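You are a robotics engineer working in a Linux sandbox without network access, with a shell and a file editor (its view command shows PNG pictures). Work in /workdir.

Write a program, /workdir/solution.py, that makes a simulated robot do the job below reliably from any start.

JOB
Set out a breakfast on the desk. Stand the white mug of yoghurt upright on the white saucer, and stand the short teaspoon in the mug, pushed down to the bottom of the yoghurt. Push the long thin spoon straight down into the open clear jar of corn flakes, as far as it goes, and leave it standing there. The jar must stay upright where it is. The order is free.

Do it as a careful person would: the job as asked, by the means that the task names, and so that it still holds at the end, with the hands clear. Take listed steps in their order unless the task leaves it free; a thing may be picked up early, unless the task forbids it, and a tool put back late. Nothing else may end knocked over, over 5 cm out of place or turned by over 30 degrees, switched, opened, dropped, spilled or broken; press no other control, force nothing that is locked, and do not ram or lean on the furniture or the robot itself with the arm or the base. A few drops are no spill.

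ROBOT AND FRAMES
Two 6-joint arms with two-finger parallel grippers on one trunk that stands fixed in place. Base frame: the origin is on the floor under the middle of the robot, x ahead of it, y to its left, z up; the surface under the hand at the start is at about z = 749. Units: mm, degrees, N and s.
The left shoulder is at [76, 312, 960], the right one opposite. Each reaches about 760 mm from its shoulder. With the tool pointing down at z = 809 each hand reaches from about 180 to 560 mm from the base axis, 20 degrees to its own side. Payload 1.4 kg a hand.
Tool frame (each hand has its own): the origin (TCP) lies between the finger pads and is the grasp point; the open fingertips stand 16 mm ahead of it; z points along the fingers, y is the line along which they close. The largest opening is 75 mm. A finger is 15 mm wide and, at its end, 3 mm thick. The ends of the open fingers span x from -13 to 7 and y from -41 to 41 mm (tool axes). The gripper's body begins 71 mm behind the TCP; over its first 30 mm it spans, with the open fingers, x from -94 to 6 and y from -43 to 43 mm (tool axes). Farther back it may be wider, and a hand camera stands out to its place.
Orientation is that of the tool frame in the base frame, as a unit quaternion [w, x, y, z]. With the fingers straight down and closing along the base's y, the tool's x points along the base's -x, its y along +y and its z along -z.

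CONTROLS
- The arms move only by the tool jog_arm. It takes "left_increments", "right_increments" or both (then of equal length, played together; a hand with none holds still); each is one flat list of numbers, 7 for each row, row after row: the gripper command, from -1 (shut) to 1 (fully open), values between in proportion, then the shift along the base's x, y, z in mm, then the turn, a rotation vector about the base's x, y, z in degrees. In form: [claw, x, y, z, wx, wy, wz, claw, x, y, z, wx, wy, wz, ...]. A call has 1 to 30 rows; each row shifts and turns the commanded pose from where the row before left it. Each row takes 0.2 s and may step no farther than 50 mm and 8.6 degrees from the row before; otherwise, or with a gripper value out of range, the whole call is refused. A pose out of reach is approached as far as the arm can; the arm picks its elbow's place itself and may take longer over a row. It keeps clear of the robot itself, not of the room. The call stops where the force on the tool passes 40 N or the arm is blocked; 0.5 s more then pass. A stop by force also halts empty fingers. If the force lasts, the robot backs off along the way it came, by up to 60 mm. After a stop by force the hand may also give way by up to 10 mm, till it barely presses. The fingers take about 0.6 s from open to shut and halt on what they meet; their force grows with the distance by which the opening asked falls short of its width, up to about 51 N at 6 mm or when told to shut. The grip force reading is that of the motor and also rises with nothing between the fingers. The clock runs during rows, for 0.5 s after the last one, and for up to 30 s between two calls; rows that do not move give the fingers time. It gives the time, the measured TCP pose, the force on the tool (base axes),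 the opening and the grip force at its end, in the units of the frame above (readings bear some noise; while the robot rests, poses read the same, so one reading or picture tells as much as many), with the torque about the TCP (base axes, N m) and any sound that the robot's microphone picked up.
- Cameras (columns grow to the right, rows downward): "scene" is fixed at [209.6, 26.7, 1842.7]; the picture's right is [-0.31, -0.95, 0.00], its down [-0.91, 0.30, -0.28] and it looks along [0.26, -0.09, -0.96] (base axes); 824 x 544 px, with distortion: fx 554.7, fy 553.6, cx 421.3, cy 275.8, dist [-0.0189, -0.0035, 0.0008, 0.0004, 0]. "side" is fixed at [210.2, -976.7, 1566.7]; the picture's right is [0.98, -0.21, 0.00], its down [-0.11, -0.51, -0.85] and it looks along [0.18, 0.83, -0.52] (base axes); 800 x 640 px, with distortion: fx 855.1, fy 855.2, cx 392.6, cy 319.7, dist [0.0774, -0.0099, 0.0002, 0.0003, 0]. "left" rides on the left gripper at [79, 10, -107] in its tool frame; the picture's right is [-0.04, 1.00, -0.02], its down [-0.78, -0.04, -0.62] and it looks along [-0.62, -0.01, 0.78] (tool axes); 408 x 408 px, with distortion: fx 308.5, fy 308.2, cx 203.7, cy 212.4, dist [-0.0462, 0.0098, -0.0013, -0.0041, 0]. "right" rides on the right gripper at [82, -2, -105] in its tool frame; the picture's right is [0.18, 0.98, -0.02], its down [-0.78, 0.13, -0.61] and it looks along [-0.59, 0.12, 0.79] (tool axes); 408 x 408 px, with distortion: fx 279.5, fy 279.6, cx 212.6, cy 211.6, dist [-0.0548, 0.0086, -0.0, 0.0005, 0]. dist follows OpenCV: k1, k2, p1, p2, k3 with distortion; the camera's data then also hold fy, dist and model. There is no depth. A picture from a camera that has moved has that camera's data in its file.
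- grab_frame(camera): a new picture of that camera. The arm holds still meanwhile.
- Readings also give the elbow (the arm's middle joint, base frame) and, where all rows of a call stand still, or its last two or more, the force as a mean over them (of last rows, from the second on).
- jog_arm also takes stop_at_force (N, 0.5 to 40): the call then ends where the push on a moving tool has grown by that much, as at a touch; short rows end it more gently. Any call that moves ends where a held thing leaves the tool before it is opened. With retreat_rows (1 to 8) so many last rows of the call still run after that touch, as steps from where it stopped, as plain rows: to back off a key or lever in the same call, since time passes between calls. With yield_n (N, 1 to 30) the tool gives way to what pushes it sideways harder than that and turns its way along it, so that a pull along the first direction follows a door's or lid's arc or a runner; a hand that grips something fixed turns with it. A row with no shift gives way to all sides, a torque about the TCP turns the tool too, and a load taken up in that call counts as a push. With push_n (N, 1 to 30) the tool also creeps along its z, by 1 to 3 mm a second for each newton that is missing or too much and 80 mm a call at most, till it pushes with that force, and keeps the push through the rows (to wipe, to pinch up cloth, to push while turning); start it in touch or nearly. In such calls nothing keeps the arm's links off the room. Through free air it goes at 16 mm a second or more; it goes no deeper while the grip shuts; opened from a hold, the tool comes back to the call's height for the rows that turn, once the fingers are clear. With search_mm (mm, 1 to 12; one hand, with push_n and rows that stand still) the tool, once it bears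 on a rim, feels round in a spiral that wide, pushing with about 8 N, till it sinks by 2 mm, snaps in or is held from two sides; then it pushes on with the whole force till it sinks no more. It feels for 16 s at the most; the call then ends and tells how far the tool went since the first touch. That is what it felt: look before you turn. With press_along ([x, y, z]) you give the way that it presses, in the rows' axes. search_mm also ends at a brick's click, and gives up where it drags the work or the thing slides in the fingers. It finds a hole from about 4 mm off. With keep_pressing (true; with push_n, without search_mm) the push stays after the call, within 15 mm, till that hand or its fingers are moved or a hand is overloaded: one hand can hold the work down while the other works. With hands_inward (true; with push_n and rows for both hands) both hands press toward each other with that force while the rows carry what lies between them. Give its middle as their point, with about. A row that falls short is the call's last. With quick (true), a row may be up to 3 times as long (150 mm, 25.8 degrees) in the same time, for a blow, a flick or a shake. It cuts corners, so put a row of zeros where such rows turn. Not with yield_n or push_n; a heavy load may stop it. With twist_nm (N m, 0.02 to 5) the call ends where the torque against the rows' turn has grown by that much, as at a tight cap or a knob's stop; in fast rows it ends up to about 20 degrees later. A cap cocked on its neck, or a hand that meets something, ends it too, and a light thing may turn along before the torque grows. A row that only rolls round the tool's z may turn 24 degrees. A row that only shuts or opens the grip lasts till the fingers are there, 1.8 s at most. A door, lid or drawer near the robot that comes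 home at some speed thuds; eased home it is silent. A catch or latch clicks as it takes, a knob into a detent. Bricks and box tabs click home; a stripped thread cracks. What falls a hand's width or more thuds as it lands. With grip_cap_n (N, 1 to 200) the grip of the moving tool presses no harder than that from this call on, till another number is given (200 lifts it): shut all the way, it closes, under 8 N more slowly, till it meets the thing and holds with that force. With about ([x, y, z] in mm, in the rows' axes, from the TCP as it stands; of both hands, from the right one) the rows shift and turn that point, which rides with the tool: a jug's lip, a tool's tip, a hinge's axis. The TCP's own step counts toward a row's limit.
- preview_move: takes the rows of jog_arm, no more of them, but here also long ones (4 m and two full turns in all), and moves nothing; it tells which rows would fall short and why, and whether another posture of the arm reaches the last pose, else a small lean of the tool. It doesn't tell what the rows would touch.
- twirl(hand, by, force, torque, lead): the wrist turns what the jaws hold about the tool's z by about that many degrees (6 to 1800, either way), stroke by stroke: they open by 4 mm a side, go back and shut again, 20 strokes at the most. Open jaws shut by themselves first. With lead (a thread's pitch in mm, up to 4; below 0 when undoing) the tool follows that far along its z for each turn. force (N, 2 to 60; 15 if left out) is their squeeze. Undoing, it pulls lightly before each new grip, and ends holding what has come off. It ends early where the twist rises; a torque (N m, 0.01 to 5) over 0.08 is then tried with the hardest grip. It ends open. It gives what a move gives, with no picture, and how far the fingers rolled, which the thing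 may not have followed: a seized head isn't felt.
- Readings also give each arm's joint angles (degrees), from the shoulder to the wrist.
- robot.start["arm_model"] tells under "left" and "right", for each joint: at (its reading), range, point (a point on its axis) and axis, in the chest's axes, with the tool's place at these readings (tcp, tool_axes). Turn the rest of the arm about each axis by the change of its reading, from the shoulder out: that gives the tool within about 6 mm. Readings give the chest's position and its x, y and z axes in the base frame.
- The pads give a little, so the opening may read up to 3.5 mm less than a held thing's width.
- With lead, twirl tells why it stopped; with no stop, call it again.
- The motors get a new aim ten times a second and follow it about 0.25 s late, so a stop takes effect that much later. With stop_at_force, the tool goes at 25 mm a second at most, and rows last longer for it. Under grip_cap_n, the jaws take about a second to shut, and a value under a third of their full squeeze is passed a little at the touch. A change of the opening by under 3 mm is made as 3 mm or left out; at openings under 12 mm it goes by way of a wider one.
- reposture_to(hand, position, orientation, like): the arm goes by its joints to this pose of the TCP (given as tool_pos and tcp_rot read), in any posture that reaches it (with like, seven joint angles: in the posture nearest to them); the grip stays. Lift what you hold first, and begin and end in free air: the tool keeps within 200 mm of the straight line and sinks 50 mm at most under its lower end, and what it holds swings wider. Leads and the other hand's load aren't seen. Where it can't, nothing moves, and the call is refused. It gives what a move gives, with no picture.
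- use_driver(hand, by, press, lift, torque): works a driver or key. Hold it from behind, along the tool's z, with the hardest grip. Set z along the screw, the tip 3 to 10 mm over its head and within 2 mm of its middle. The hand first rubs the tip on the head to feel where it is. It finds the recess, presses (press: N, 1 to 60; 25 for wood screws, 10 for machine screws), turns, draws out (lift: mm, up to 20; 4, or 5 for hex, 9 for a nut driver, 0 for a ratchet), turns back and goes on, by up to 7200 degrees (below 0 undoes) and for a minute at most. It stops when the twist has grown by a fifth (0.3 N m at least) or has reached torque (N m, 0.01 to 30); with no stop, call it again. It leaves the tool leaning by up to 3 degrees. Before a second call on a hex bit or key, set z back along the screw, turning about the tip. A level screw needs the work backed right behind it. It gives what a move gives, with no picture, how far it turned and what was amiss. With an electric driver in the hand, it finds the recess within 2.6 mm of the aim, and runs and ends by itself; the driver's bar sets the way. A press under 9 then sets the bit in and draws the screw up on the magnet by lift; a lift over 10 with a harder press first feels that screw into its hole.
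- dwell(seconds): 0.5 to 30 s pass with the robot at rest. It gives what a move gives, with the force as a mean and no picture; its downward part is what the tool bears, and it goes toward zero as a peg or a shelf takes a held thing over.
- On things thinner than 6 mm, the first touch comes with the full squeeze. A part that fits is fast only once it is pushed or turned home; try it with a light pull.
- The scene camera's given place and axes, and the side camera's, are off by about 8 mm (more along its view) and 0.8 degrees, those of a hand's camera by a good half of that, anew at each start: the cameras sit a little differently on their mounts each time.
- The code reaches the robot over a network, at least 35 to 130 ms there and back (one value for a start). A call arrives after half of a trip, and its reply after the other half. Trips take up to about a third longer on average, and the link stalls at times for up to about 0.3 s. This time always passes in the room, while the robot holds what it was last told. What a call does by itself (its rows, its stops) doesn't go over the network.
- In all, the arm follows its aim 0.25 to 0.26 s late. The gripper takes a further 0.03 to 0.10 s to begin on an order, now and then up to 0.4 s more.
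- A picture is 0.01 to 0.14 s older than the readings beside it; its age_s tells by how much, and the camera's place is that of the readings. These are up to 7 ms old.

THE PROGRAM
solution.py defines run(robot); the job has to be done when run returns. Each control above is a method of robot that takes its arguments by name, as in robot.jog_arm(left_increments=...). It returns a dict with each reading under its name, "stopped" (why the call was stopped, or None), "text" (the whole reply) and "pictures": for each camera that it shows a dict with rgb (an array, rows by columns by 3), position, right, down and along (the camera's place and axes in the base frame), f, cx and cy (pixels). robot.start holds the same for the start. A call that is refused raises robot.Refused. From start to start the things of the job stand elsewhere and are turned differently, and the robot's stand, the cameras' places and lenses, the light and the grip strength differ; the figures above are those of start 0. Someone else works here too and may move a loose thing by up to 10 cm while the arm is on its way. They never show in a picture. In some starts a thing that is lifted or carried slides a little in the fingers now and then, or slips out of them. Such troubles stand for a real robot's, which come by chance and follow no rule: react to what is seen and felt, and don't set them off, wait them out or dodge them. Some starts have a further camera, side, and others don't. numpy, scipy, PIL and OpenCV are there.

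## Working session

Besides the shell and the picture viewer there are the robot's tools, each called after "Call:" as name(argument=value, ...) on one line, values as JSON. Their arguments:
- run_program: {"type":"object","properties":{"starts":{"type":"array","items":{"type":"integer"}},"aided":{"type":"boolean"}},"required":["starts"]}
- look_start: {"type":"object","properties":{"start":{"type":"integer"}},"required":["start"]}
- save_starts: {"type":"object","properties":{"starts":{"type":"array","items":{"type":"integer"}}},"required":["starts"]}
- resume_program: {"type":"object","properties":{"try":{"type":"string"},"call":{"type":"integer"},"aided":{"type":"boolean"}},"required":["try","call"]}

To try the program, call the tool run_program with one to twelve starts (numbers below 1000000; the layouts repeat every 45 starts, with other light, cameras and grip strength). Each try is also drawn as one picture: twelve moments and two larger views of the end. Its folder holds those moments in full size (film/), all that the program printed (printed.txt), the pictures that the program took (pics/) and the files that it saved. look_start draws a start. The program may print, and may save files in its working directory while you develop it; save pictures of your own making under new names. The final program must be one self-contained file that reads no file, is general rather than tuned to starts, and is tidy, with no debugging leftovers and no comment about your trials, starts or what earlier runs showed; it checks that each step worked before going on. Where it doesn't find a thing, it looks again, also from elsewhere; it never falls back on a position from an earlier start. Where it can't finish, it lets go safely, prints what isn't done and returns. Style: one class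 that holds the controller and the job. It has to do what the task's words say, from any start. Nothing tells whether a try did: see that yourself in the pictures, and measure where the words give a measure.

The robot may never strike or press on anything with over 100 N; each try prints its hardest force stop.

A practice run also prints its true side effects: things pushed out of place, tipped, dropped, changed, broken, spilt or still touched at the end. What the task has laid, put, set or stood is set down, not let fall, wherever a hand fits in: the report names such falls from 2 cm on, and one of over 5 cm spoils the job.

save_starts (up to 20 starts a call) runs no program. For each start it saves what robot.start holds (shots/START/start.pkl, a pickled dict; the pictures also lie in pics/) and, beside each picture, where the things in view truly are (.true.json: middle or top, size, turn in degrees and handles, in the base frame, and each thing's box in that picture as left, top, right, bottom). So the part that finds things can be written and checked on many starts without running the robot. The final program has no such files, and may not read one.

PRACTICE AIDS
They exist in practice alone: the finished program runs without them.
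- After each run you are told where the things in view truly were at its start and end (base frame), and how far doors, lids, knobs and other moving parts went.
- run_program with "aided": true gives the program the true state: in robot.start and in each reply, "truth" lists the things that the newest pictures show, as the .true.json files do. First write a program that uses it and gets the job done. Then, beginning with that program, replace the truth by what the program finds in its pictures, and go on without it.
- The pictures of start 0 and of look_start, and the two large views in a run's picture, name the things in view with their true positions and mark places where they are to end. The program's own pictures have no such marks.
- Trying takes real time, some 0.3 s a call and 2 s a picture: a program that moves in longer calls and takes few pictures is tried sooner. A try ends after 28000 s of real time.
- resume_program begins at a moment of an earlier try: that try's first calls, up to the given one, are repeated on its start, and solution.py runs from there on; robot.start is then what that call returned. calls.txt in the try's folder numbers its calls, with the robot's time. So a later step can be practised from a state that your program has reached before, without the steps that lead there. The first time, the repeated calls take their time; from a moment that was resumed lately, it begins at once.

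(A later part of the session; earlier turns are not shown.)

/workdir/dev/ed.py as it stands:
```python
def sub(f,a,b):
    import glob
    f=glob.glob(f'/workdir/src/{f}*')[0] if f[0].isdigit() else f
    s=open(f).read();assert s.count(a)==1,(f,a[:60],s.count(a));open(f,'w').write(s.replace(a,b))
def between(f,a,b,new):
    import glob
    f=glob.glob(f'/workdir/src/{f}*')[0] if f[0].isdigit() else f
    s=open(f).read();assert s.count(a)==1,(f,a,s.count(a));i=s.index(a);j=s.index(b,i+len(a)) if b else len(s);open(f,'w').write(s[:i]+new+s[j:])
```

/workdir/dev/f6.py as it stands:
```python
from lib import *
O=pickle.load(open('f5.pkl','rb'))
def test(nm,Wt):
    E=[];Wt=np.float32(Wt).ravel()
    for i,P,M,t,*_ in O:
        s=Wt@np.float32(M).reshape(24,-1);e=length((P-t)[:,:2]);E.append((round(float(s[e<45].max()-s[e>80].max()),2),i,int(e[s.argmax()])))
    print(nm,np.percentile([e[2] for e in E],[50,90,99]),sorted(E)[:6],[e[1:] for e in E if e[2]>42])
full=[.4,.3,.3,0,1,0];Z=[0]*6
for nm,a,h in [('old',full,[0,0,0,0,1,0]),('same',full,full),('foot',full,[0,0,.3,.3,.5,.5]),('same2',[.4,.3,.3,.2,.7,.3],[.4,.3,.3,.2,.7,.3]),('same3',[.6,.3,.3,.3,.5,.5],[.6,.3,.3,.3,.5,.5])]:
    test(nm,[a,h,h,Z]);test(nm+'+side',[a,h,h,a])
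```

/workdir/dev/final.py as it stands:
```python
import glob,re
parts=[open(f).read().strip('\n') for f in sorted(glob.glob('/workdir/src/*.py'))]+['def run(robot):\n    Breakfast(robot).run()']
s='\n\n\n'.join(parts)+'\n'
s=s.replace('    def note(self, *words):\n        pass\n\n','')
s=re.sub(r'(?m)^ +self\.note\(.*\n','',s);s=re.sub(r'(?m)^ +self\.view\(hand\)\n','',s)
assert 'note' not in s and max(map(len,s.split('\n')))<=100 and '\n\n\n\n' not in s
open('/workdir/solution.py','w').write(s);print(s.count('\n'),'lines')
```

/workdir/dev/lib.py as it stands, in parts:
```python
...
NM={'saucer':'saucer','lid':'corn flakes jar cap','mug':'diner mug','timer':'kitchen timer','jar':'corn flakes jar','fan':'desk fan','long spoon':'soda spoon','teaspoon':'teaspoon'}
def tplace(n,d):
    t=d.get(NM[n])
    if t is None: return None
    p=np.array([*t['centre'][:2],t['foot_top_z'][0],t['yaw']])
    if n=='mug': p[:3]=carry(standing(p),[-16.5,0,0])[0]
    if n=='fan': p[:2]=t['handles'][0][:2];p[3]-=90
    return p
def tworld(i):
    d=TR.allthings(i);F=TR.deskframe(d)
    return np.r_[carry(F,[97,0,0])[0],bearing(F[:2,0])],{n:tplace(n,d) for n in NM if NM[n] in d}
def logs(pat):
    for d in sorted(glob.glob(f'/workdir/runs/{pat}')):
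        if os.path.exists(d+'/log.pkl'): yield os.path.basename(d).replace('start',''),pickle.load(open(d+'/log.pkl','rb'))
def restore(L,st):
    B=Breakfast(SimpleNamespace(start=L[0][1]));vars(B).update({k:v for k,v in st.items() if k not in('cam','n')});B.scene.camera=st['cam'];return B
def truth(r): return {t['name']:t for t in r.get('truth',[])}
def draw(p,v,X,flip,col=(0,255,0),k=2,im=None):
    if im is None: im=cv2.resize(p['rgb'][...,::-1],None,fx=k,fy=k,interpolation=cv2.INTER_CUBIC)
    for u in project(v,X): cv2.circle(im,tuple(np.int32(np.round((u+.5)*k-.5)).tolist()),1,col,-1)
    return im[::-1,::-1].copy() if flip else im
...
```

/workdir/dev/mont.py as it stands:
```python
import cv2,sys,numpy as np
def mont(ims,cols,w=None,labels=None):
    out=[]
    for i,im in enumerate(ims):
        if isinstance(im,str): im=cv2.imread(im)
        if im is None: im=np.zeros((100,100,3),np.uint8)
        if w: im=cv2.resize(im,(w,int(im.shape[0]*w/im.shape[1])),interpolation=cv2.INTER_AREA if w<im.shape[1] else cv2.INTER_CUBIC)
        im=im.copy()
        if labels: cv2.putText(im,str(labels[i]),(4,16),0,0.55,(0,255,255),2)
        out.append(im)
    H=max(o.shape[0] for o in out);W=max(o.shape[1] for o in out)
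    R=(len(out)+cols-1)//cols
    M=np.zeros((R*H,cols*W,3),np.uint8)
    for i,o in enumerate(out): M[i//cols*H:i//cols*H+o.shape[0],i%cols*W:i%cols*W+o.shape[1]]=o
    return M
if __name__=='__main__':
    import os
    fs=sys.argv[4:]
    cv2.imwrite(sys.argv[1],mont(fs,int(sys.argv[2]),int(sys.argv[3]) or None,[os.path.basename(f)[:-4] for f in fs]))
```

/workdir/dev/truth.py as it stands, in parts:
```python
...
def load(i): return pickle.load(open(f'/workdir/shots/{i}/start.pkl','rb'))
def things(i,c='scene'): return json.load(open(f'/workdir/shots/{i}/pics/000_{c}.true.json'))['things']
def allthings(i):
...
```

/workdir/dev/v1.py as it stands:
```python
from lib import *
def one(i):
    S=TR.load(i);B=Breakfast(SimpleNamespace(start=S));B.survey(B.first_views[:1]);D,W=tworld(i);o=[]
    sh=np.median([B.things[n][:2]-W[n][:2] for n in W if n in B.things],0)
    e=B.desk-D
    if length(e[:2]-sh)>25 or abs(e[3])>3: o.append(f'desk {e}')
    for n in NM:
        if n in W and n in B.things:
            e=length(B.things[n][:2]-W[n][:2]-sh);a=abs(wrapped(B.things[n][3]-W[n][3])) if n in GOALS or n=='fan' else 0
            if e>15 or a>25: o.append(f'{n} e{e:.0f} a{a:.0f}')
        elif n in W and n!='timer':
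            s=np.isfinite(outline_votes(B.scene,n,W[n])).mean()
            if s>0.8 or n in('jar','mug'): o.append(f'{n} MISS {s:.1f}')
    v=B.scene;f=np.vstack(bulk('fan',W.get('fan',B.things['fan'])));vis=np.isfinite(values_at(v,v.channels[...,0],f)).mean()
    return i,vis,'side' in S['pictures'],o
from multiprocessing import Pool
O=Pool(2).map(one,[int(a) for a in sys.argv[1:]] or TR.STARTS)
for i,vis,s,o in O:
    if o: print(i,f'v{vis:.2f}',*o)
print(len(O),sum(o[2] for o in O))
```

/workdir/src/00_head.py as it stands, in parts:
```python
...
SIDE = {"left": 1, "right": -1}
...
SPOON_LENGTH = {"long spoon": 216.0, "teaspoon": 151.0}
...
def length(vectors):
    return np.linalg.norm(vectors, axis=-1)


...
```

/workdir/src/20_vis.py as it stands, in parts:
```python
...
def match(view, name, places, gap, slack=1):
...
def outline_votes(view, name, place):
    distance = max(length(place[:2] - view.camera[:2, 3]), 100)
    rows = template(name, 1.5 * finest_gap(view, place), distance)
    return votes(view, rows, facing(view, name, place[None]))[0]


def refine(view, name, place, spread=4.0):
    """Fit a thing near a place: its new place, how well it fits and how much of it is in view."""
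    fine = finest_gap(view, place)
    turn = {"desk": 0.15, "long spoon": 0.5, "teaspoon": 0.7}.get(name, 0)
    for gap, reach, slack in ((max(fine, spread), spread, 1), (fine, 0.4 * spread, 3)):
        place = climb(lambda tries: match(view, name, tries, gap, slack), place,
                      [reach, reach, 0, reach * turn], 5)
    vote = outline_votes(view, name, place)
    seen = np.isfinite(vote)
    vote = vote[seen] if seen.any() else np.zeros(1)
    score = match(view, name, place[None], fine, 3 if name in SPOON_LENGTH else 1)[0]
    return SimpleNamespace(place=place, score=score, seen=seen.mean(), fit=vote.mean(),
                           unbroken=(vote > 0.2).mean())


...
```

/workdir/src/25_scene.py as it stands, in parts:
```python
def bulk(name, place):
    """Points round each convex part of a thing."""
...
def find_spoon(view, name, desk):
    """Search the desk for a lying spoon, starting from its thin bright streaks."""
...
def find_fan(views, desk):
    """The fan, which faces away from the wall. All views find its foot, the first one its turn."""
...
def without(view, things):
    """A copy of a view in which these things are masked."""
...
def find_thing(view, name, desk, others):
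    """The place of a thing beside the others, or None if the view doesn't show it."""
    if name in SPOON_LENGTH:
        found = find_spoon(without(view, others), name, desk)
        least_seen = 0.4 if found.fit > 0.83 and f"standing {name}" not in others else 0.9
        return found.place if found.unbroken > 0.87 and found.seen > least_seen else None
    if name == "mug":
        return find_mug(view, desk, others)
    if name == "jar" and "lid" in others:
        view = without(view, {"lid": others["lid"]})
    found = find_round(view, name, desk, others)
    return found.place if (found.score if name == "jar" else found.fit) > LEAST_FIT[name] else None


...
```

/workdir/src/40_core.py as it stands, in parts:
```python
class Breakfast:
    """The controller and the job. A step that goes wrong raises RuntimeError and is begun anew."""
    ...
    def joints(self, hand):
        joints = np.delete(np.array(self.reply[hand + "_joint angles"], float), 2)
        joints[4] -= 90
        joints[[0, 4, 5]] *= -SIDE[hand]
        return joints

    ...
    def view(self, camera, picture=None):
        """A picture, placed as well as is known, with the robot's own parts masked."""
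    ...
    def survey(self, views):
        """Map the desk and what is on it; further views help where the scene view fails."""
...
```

View /workdir/dev/m1.png

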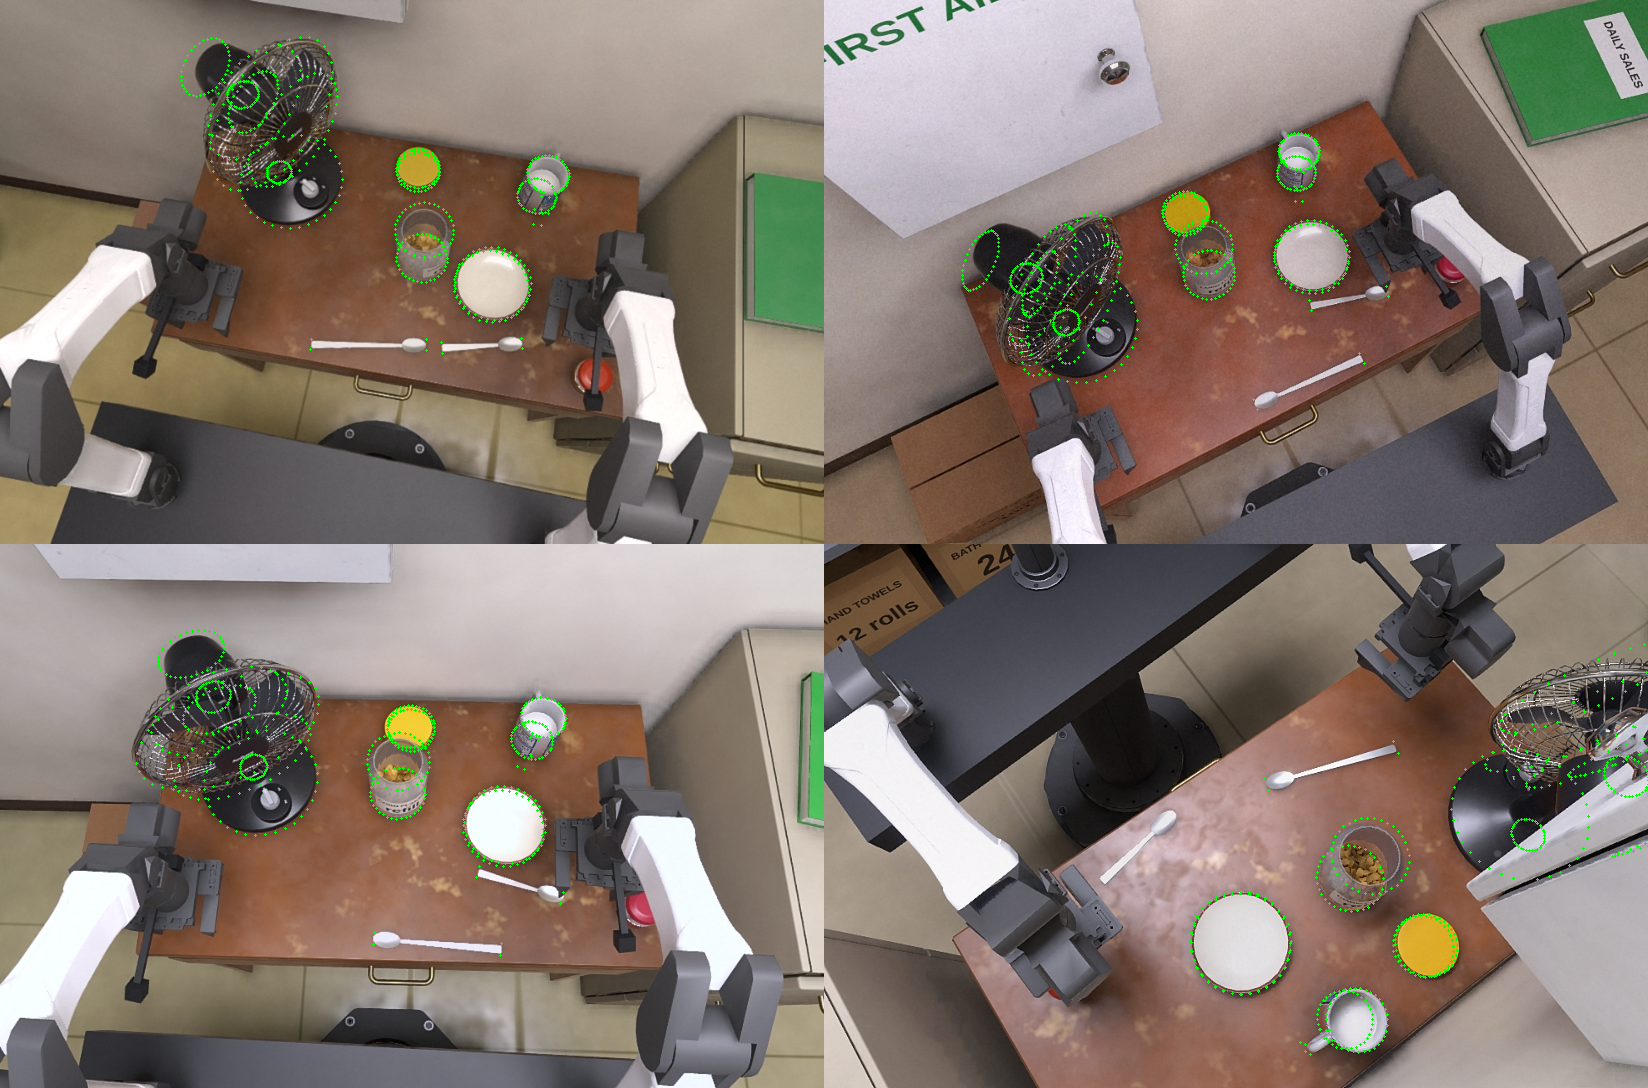

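```bash
cd /workdir/dev; export OMP_NUM_THREADS=1 OPENBLAS_NUM_THREADS=1; cat > g12.py <<'EOF'
from lib import *
np.set_printoptions(precision=2)
for i in map(int,sys.argv[1:]):
    S=TR.load(i);B=Breakfast(SimpleNamespace(start=S));B.survey(B.first_views[:1]);D,W=tworld(i);v=without(B.scene,B.things)
    f=find_spoon(v,'teaspoon',B.desk);t=refine(v,'teaspoon',W['teaspoon']+(B.things['long spoon']-W['long spoon']),8)
    print(i,W['teaspoon'],'\n',f,'\n',t,outline_votes(v,'teaspoon',t.place))
EOF
python3 g12.py 3010 1999
```

```text
3010 [403. -61. 753. 108.] 
 namespace(place=array([ 356.11, -137.16,  749.  ,  269.69]), score=np.float64(0.2509198563927357), seen=np.float64(1.0), fit=np.float64(0.4585545201633048), unbroken=np.float64(0.5348837209302325)) 
 namespace(place=array([419.41, -58.48, 749.  , 108.91]), score=np.float64(0.234139443462511), seen=np.float64(1.0), fit=np.float64(0.6873774472734476), unbroken=np.float64(1.0)) [0.55 0.69 0.75 0.83 0.8  0.76 0.75 0.79 0.77 0.79 0.71 0.72 0.63 0.56 0.56 0.71 0.64 0.59 0.56 0.63 0.63 0.72 0.68 0.74 0.84 0.84 0.71 0.76 0.75 0.73 0.82 0.46 0.52
 0.59 0.65 0.64 0.71 0.56 0.61 0.63 0.73 0.75 0.68]
1999 [ 374. -150.  746.   95.] 
 namespace(place=array([ 335.26, -141.62,  749.  ,  -95.6 ]), score=np.float64(0.23217547003486297), seen=np.float64(1.0), fit=np.float64(0.29650270477701224), unbroken=np.float64(0.32558139534883723)) 
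 namespace(place=array([ 373.68, -152.82,  749.  ,   95.87]), score=np.float64(0.18871620480491533), seen=np.float64(0.8837209302325582), fit=np.float64(0.6042499299037294), unbroken=np.float64(1.0)) [0.47 0.62 0.66 0.7  0.77 0.81 0.77 0.77 0.77 0.83 0.84 0.69 0.5  0.45 0.4   nan  nan  nan  nan 0.81 0.73 0.74 0.74 0.55 0.53 0.57 0.58 0.43 0.4  0.49 0.71  nan 0.6
 0.57 0.7  0.68 0.58 0.43 0.46 0.39 0.36 0.37 0.47]
```

```bash
cd /workdir/dev; export OMP_NUM_THREADS=1 OPENBLAS_NUM_THREADS=1; cat > e52.py <<'EOF'
from ed import *
sub('20','''    score = match(view, name, place[None], fine, 3 if name in SPOON_LENGTH else 1)[0]
    return SimpleNamespace(place=place, score=score, seen=seen.mean(), fit=vote.mean(),
                           unbroken=(vote > 0.2).mean())
''','''    thin, unbroken = name in SPOON_LENGTH, (vote > 0.2).mean() > 0.87
    score = match(view, name, place[None], fine, 3 if thin else 1)[0] + 0.2 * (thin and unbroken)
    return SimpleNamespace(place=place, score=score, seen=seen.mean(), fit=vote.mean(),
                           unbroken=unbroken)
''')
sub('25','found.unbroken > 0.87 and','found.unbroken and')
EOF
python3 e52.py; python3 v1.py 3010 1999; cat > g13.py <<'EOF'
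from lib import *
# re-survey logged scene views taken while parked; compare with what the run found next
def one(f):
    L=pickle.load(open(f,'rb'));out=[];n=0
    sc=[k for k,l in enumerate(L) if l[0]=='scene']
    for k in sc:
        c,r,st=L[k]
        try: B=restore(L,st)
        except Exception: return 0,[]
        if B.held or any(B.joints(h)[1]>-20 for h in SIDE) or not B.done or not r.get('truth'): continue
        B.survey([B.view('scene',r['pictures']['scene'])]);T=truth(r);n+=1
        for nm in NM:
            t=T.get(NM[nm])
            if t is None: continue
            lying=t['tilt']<30 or t['tilt']>150
            if nm in B.things:
                e=length(B.things[nm][:2]-tplace(nm,T)[:2])
                if e>(30 if nm=='fan' else 10) or not lying: out.append((k,nm,int(e),lying))
            elif lying and nm!='timer': out.append((k,nm,'miss'))
    return n,[f.split('/')[-2],out] if out else []
from multiprocessing import Pool
O=Pool(2).map(one,sorted(glob.glob('/workdir/runs/*/log.pkl'))[-42:])
print(sum(o[0] for o in O));[print(o[1]) for o in O if o[1]]
EOF
time python3 g13.py
```

```text
3010 v1.00 fan e21 a32
1999 v0.80 fan e12 a28 teaspoon MISS 0.9
2 2
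Still running in the background as job /tmp/bash_jobs.1000/6bdbc2721f18 (pid 13282).
```

```bash
cd /tmp/bash_jobs.1000/6bdbc2721f18; cut -c1-250 stdout | head -40; tail -n 8 stderr
```

```text
3010 v1.00 fan e21 a32
1999 v0.80 fan e12 a28 teaspoon MISS 0.9
2 2
167
['020_start25', [(34, 'saucer', 10, True), (34, 'mug', 12, True), (34, 'jar', 10, True), (40, 'saucer', 10, True), (40, 'mug', 10, True), (40, 'jar', 10, True), (47, 'saucer', 10, True), (47, 'jar', 10, True), (54, 'saucer', 10, True), (54, 'jar', 10
['020_start57', [(21, 'mug', 10, True)]]
['025_start11', [(15, 'saucer', 10, True), (15, 'mug', 10, True), (15, 'timer', 11, True), (15, 'teaspoon', 10, True)]]
['025_start17', [(15, 'mug', 11, True), (15, 'timer', 10, True)]]
['025_start18', [(28, 'mug', 11, True)]]
['025_start4', [(15, 'timer', 10, True)]]
['025_start53', [(15, 'saucer', 11, True), (15, 'mug', 10, True), (15, 'timer', 10, True), (15, 'teaspoon', 10, True)]]
['025_start65', [(24, 'mug', 12, True)]]
['027_start26', [(24, 'mug', 12, True), (24, 'timer', 12, True)]]
['027_start27', [(21, 'saucer', 10, True), (21, 'mug', 10, True), (21, 'timer', 15, True), (21, 'teaspoon', 10, True)]]
['027_start28', [(27, 'saucer', 10, True), (27, 'mug', 12, True), (27, 'timer', 13, True), (27, 'jar', 10, True), (27, 'fan', 50, True), (27, 'teaspoon', 10, True), (34, 'fan', 54, True), (41, 'fan', 51, True), (48, 'fan', 51, True), (55, 'fan', 51, 
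['027_start29', [(15, 'saucer', 15, True), (15, 'mug', 20, True), (15, 'timer', 13, True), (15, 'jar', 14, True), (15, 'teaspoon', 12, True), (22, 'saucer', 11, True), (22, 'mug', 14, True), (22, 'jar', 11, True), (28, 'saucer', 11, True), (28, 'mug'
['027_start31', [(21, 'timer', 11, True)]]
['027_start35', [(15, 'timer', 11, True), (28, 'timer', 11, True)]]
['027_start36', [(15, 'mug', 10, True)]]
['031_start1029', [(25, 'jar', 10, True), (25, 'teaspoon', 11, True), (32, 'jar', 10, True), (38, 'jar', 10, True), (45, 'jar', 10, True), (52, 'jar', 10, True)]]
['031_start1053', [(28, 'mug', 12, True), (28, 'timer', 10, True), (34, 'mug', 11, True), (41, 'timer', 10, True), (48, 'timer', 10, True)]]
['031_start28', [(21, 'mug', 12, True), (21, 'timer', 12, True)]]
['031_start38', [(34, 'teaspoon', 10, True), (41, 'teaspoon', 10, True), (47, 'teaspoon', 10, True)]]
['031_start40', [(15, 'mug', 12, True), (15, 'timer', 11, True), (28, 'timer', 10, True), (35, 'timer', 10, True)]]

real	10m45.275s
user	18m23.781s
sys	0m9.449s
```

```bash
cd /workdir/dev; export OMP_NUM_THREADS=1 OPENBLAS_NUM_THREADS=1; grep -c -E "miss|False" /tmp/bash_jobs.1000/6bdbc2721f18/stdout; grep -o -E "^\['[0-9_a-z]+|'fan', [0-9]+|'[a-z ]+', 'miss'" /tmp/bash_jobs.1000/6bdbc2721f18/stdout | uniq | tr '\n' ' '; cat > g14.py <<'EOF'
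from lib import *
ims=[]
for f,k in (('027_start28',34),):
    L=pickle.load(open(f'/workdir/runs/{f}/log.pkl','rb'));c,r,st=L[k];B=restore(L,st);T=truth(r);t=tplace('fan',T)
    v=without(B.view('scene',r['pictures']['scene']),{'cupboard':B.desk});V=[v]+B.first_views[1:]
    print(t,[find_fan([V[j] for j in J],B.desk)-t for J in ([0,1,2,3],[0,1],[0],[1],[2])])
    p=find_fan(V,B.desk)
    for vv,pic in zip(V[:3],(r['pictures']['scene'],L[0][1]['pictures']['side'],L[0][1]['pictures']['left'])):
        ims.append(draw(pic,vv,np.vstack(bulk('fan',p)),False,k=1))
cv2.imwrite('m1.png',mont(ims,3,550))
EOF
python3 g14.py
```

```text
0
['020_start25 ['020_start57 ['025_start11 ['025_start17 ['025_start18 ['025_start4 ['025_start53 ['025_start65 ['027_start26 ['027_start27 ['027_start28 'fan', 50 'fan', 54 'fan', 51 ['027_start29 ['027_start31 ['027_start35 ['027_start36 ['031_start1029 ['031_start1053 ['031_start28 ['031_start38 ['031_start40 [ 546.  153.  755. -217.] [array([ 34.3, -34.7,  -3.3, 335. ]), array([ 11.2,  -4.8,  -3.3, 367. ]), array([  6.9,  -7.2,  -3.3, 371. ]), array([ 34.9, -44.7,  -3.3, 379. ]), array([ 52.5, -41. ,  -3.3, 447. ])]
```

View /workdir/dev/m1.png

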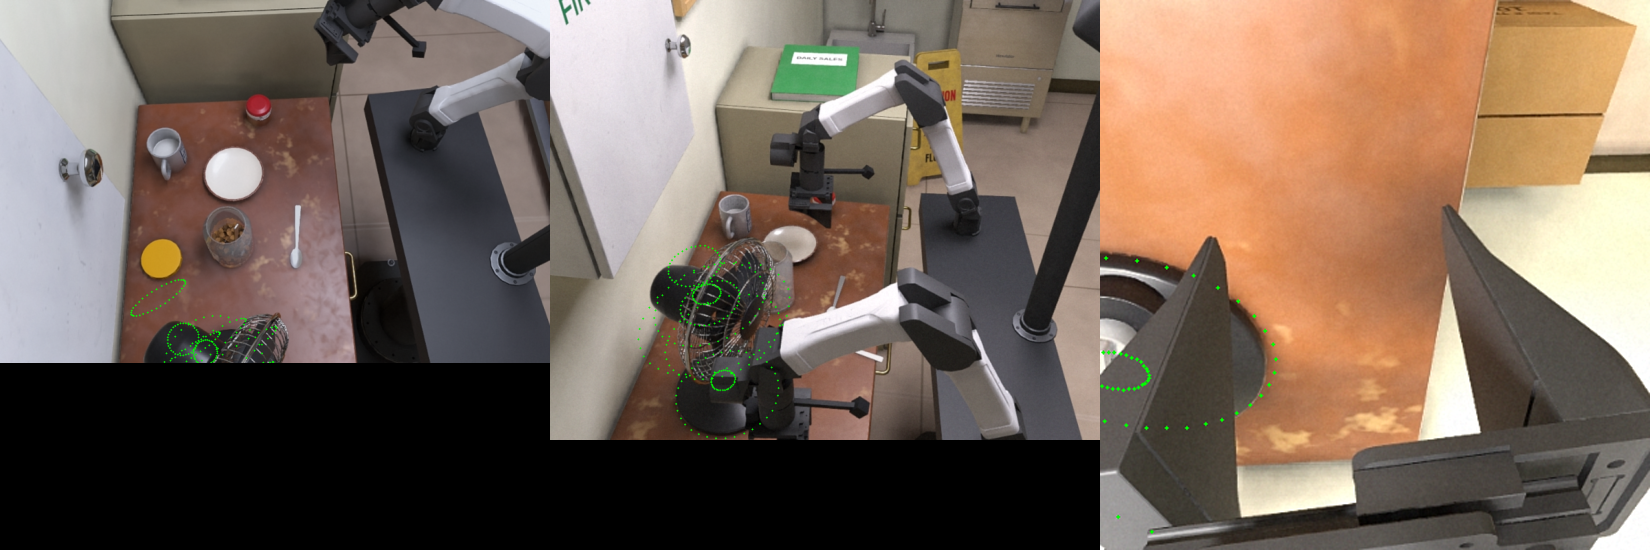

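```bash
cd /workdir/dev; export OMP_NUM_THREADS=1 OPENBLAS_NUM_THREADS=1; cat > g15.py <<'EOF'
from lib import *
n=0
for nm,L in logs('*'):
    last={};o=[]
    if not L[0][1].get('truth'): continue
    n+=1
    for k,(c,r,st) in enumerate(L):
        T=truth(r)
        for a in ('fan','timer','lid','jar','saucer'):
            t=T.get(NM[a])
            if t is None: continue
            p=np.array(t['centre'][:2],float)
            if a in last and length(p-last[a][0])>8: o.append(f"{a} {p-last[a][0]} t={last[a][1]:.0f}..{st['reply']['time']:.0f} k{k} held={st['held'] and st['held'].name} tools={[np.round(st['reply'][h+'_tool_pos']) for h in SIDE]}")
            last[a]=(p,st['reply']['time'] if st else 0)
    if o: print(nm,*o)
print(n)
EOF
python3 g15.py; ls ../runs/027_start28 ../runs/031_start28 | head -30
```

```text
../runs/027_start28:
calls.txt
film
film.png
jog.pkl
log.pkl
log.txt
pics
printed.txt
solution.py

../runs/031_start28:
calls.txt
film
film.png
jog.pkl
log.pkl
log.txt
pics
printed.txt
solution.pyTraceback (most recent call last):
  File "/workdir/dev/g15.py", line 14, in <module>
    last[a]=(p,st['reply']['time'] if st else 0)
                                      ^^
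ValueError: The truth value of an array with more than one element is ambiguous. Use a.any() or a.all()
```

```bash
cd /workdir/dev; export OMP_NUM_THREADS=1 OPENBLAS_NUM_THREADS=1; sed -i "s/logs('\*')/logs('0[23]*')/" g15.py; python3 g15.py; python3 -c "
from lib import *
print(tworld(28)[1]['fan'],TR.allthings(28)['desk fan'])
L=pickle.load(open('../runs/027_start28/log.pkl','rb'));print(truth(L[34][1])['desk fan'])"
```

```text
020_54 jar [-21.   7.] t=721..727 k72 held=None tools=[array([336., 137., 836.]), array([442.,  16., 962.])] jar [30. -1.] t=727..732 k73 held=None tools=[array([336., 137., 836.]), array([ 366., -270.,  937.])]
027_28 fan [-23.  68.] t=115..127 k14 held=None tools=[array([ 283.,  359., 1064.]), array([ 260., -415., 1064.])] fan [ -7. -44.] t=194..211 k21 held=None tools=[array([312., -63., 813.]), array([ 260., -415., 1064.])]
41
[ 578.  123.  755. -201.] {'name': 'desk fan', 'centre': [582.0, 121.0, 954.0], 'size': [268.0, 220.0, 399.0], 'yaw': -111.0, 'tilt': 0, 'foot_top_z': [755.0, 1154.0], 'handles': [[578.0, 123.0, 892.0]], 'box': [176, 421, 397, 557]}
{'name': 'desk fan', 'centre': [550.0, 150.0, 954.0], 'size': [268.0, 220.0, 399.0], 'yaw': -127.0, 'tilt': 0, 'foot_top_z': [755.0, 1154.0], 'handles': [[546.0, 153.0, 892.0]]}
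```

```bash
cd /workdir/dev; export OMP_NUM_THREADS=1 OPENBLAS_NUM_THREADS=1; head -8 f6.py > f9.py; cat >> f9.py <<'EOF'
full=np.array(full)
for w in (1,.7,.5,.35):
    test(f'w{w}',[full,w*full,w*full,Z]);test(f'w{w}+side',[full,w*full,w*full,w*full])
EOF
python3 f9.py
```

```text
w1 [13. 25. 40.] [(0.06, 3037, 20), (0.09, 3007, 11), (0.13, 32, 25), (0.13, 1034, 11), (0.14, 3035, 10), (0.15, 12, 30)] []
w1+side [11. 20. 28.] [(0.17, 1027, 15), (0.21, 3057, 19), (0.3, 3037, 20), (0.31, 1020, 29), (0.33, 1007, 11), (0.36, 32, 15)] []
w0.7 [14.  25.5 40. ] [(0.03, 3007, 78), (0.05, 3037, 20), (0.1, 3035, 10), (0.12, 1055, 12), (0.12, 3127, 3), (0.13, 1034, 11)] [(3007, 78)]
w0.7+side [11. 20. 29.] [(0.09, 1027, 9), (0.22, 3037, 20), (0.23, 3057, 19), (0.25, 1007, 11), (0.29, 1020, 29), (0.32, 1034, 11)] []
w0.5 [14.  25.5 38.3] [(0.0, 3007, 78), (0.05, 3037, 20), (0.07, 3035, 10), (0.08, 1055, 12), (0.1, 3050, 22), (0.1, 3127, 3)] [(3007, 78)]
w0.5+side [12. 21. 33.] [(0.09, 1027, 9), (0.16, 3037, 20), (0.24, 3057, 19), (0.25, 1007, 11), (0.27, 1020, 29), (0.27, 1034, 11)] []
w0.35 [14.  25.  38.3] [(-0.0, 3007, 78), (0.05, 3035, 10), (0.05, 3037, 20), (0.06, 1055, 12), (0.08, 1027, 9), (0.08, 3127, 3)] [(3007, 78)]
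w0.35+side [13. 23. 33.] [(0.09, 1027, 9), (0.11, 3037, 20), (0.21, 22, 9), (0.22, 28, 18), (0.22, 3127, 3), (0.23, 1034, 11)] []
```

```bash
cd /workdir/dev; python3 final.py; cd /workdir; cp -r src dev/src_v5; cat src/*.py dev/tail.py > solution.py; python3 -c "import solution"
```

```text
1428 lines
```

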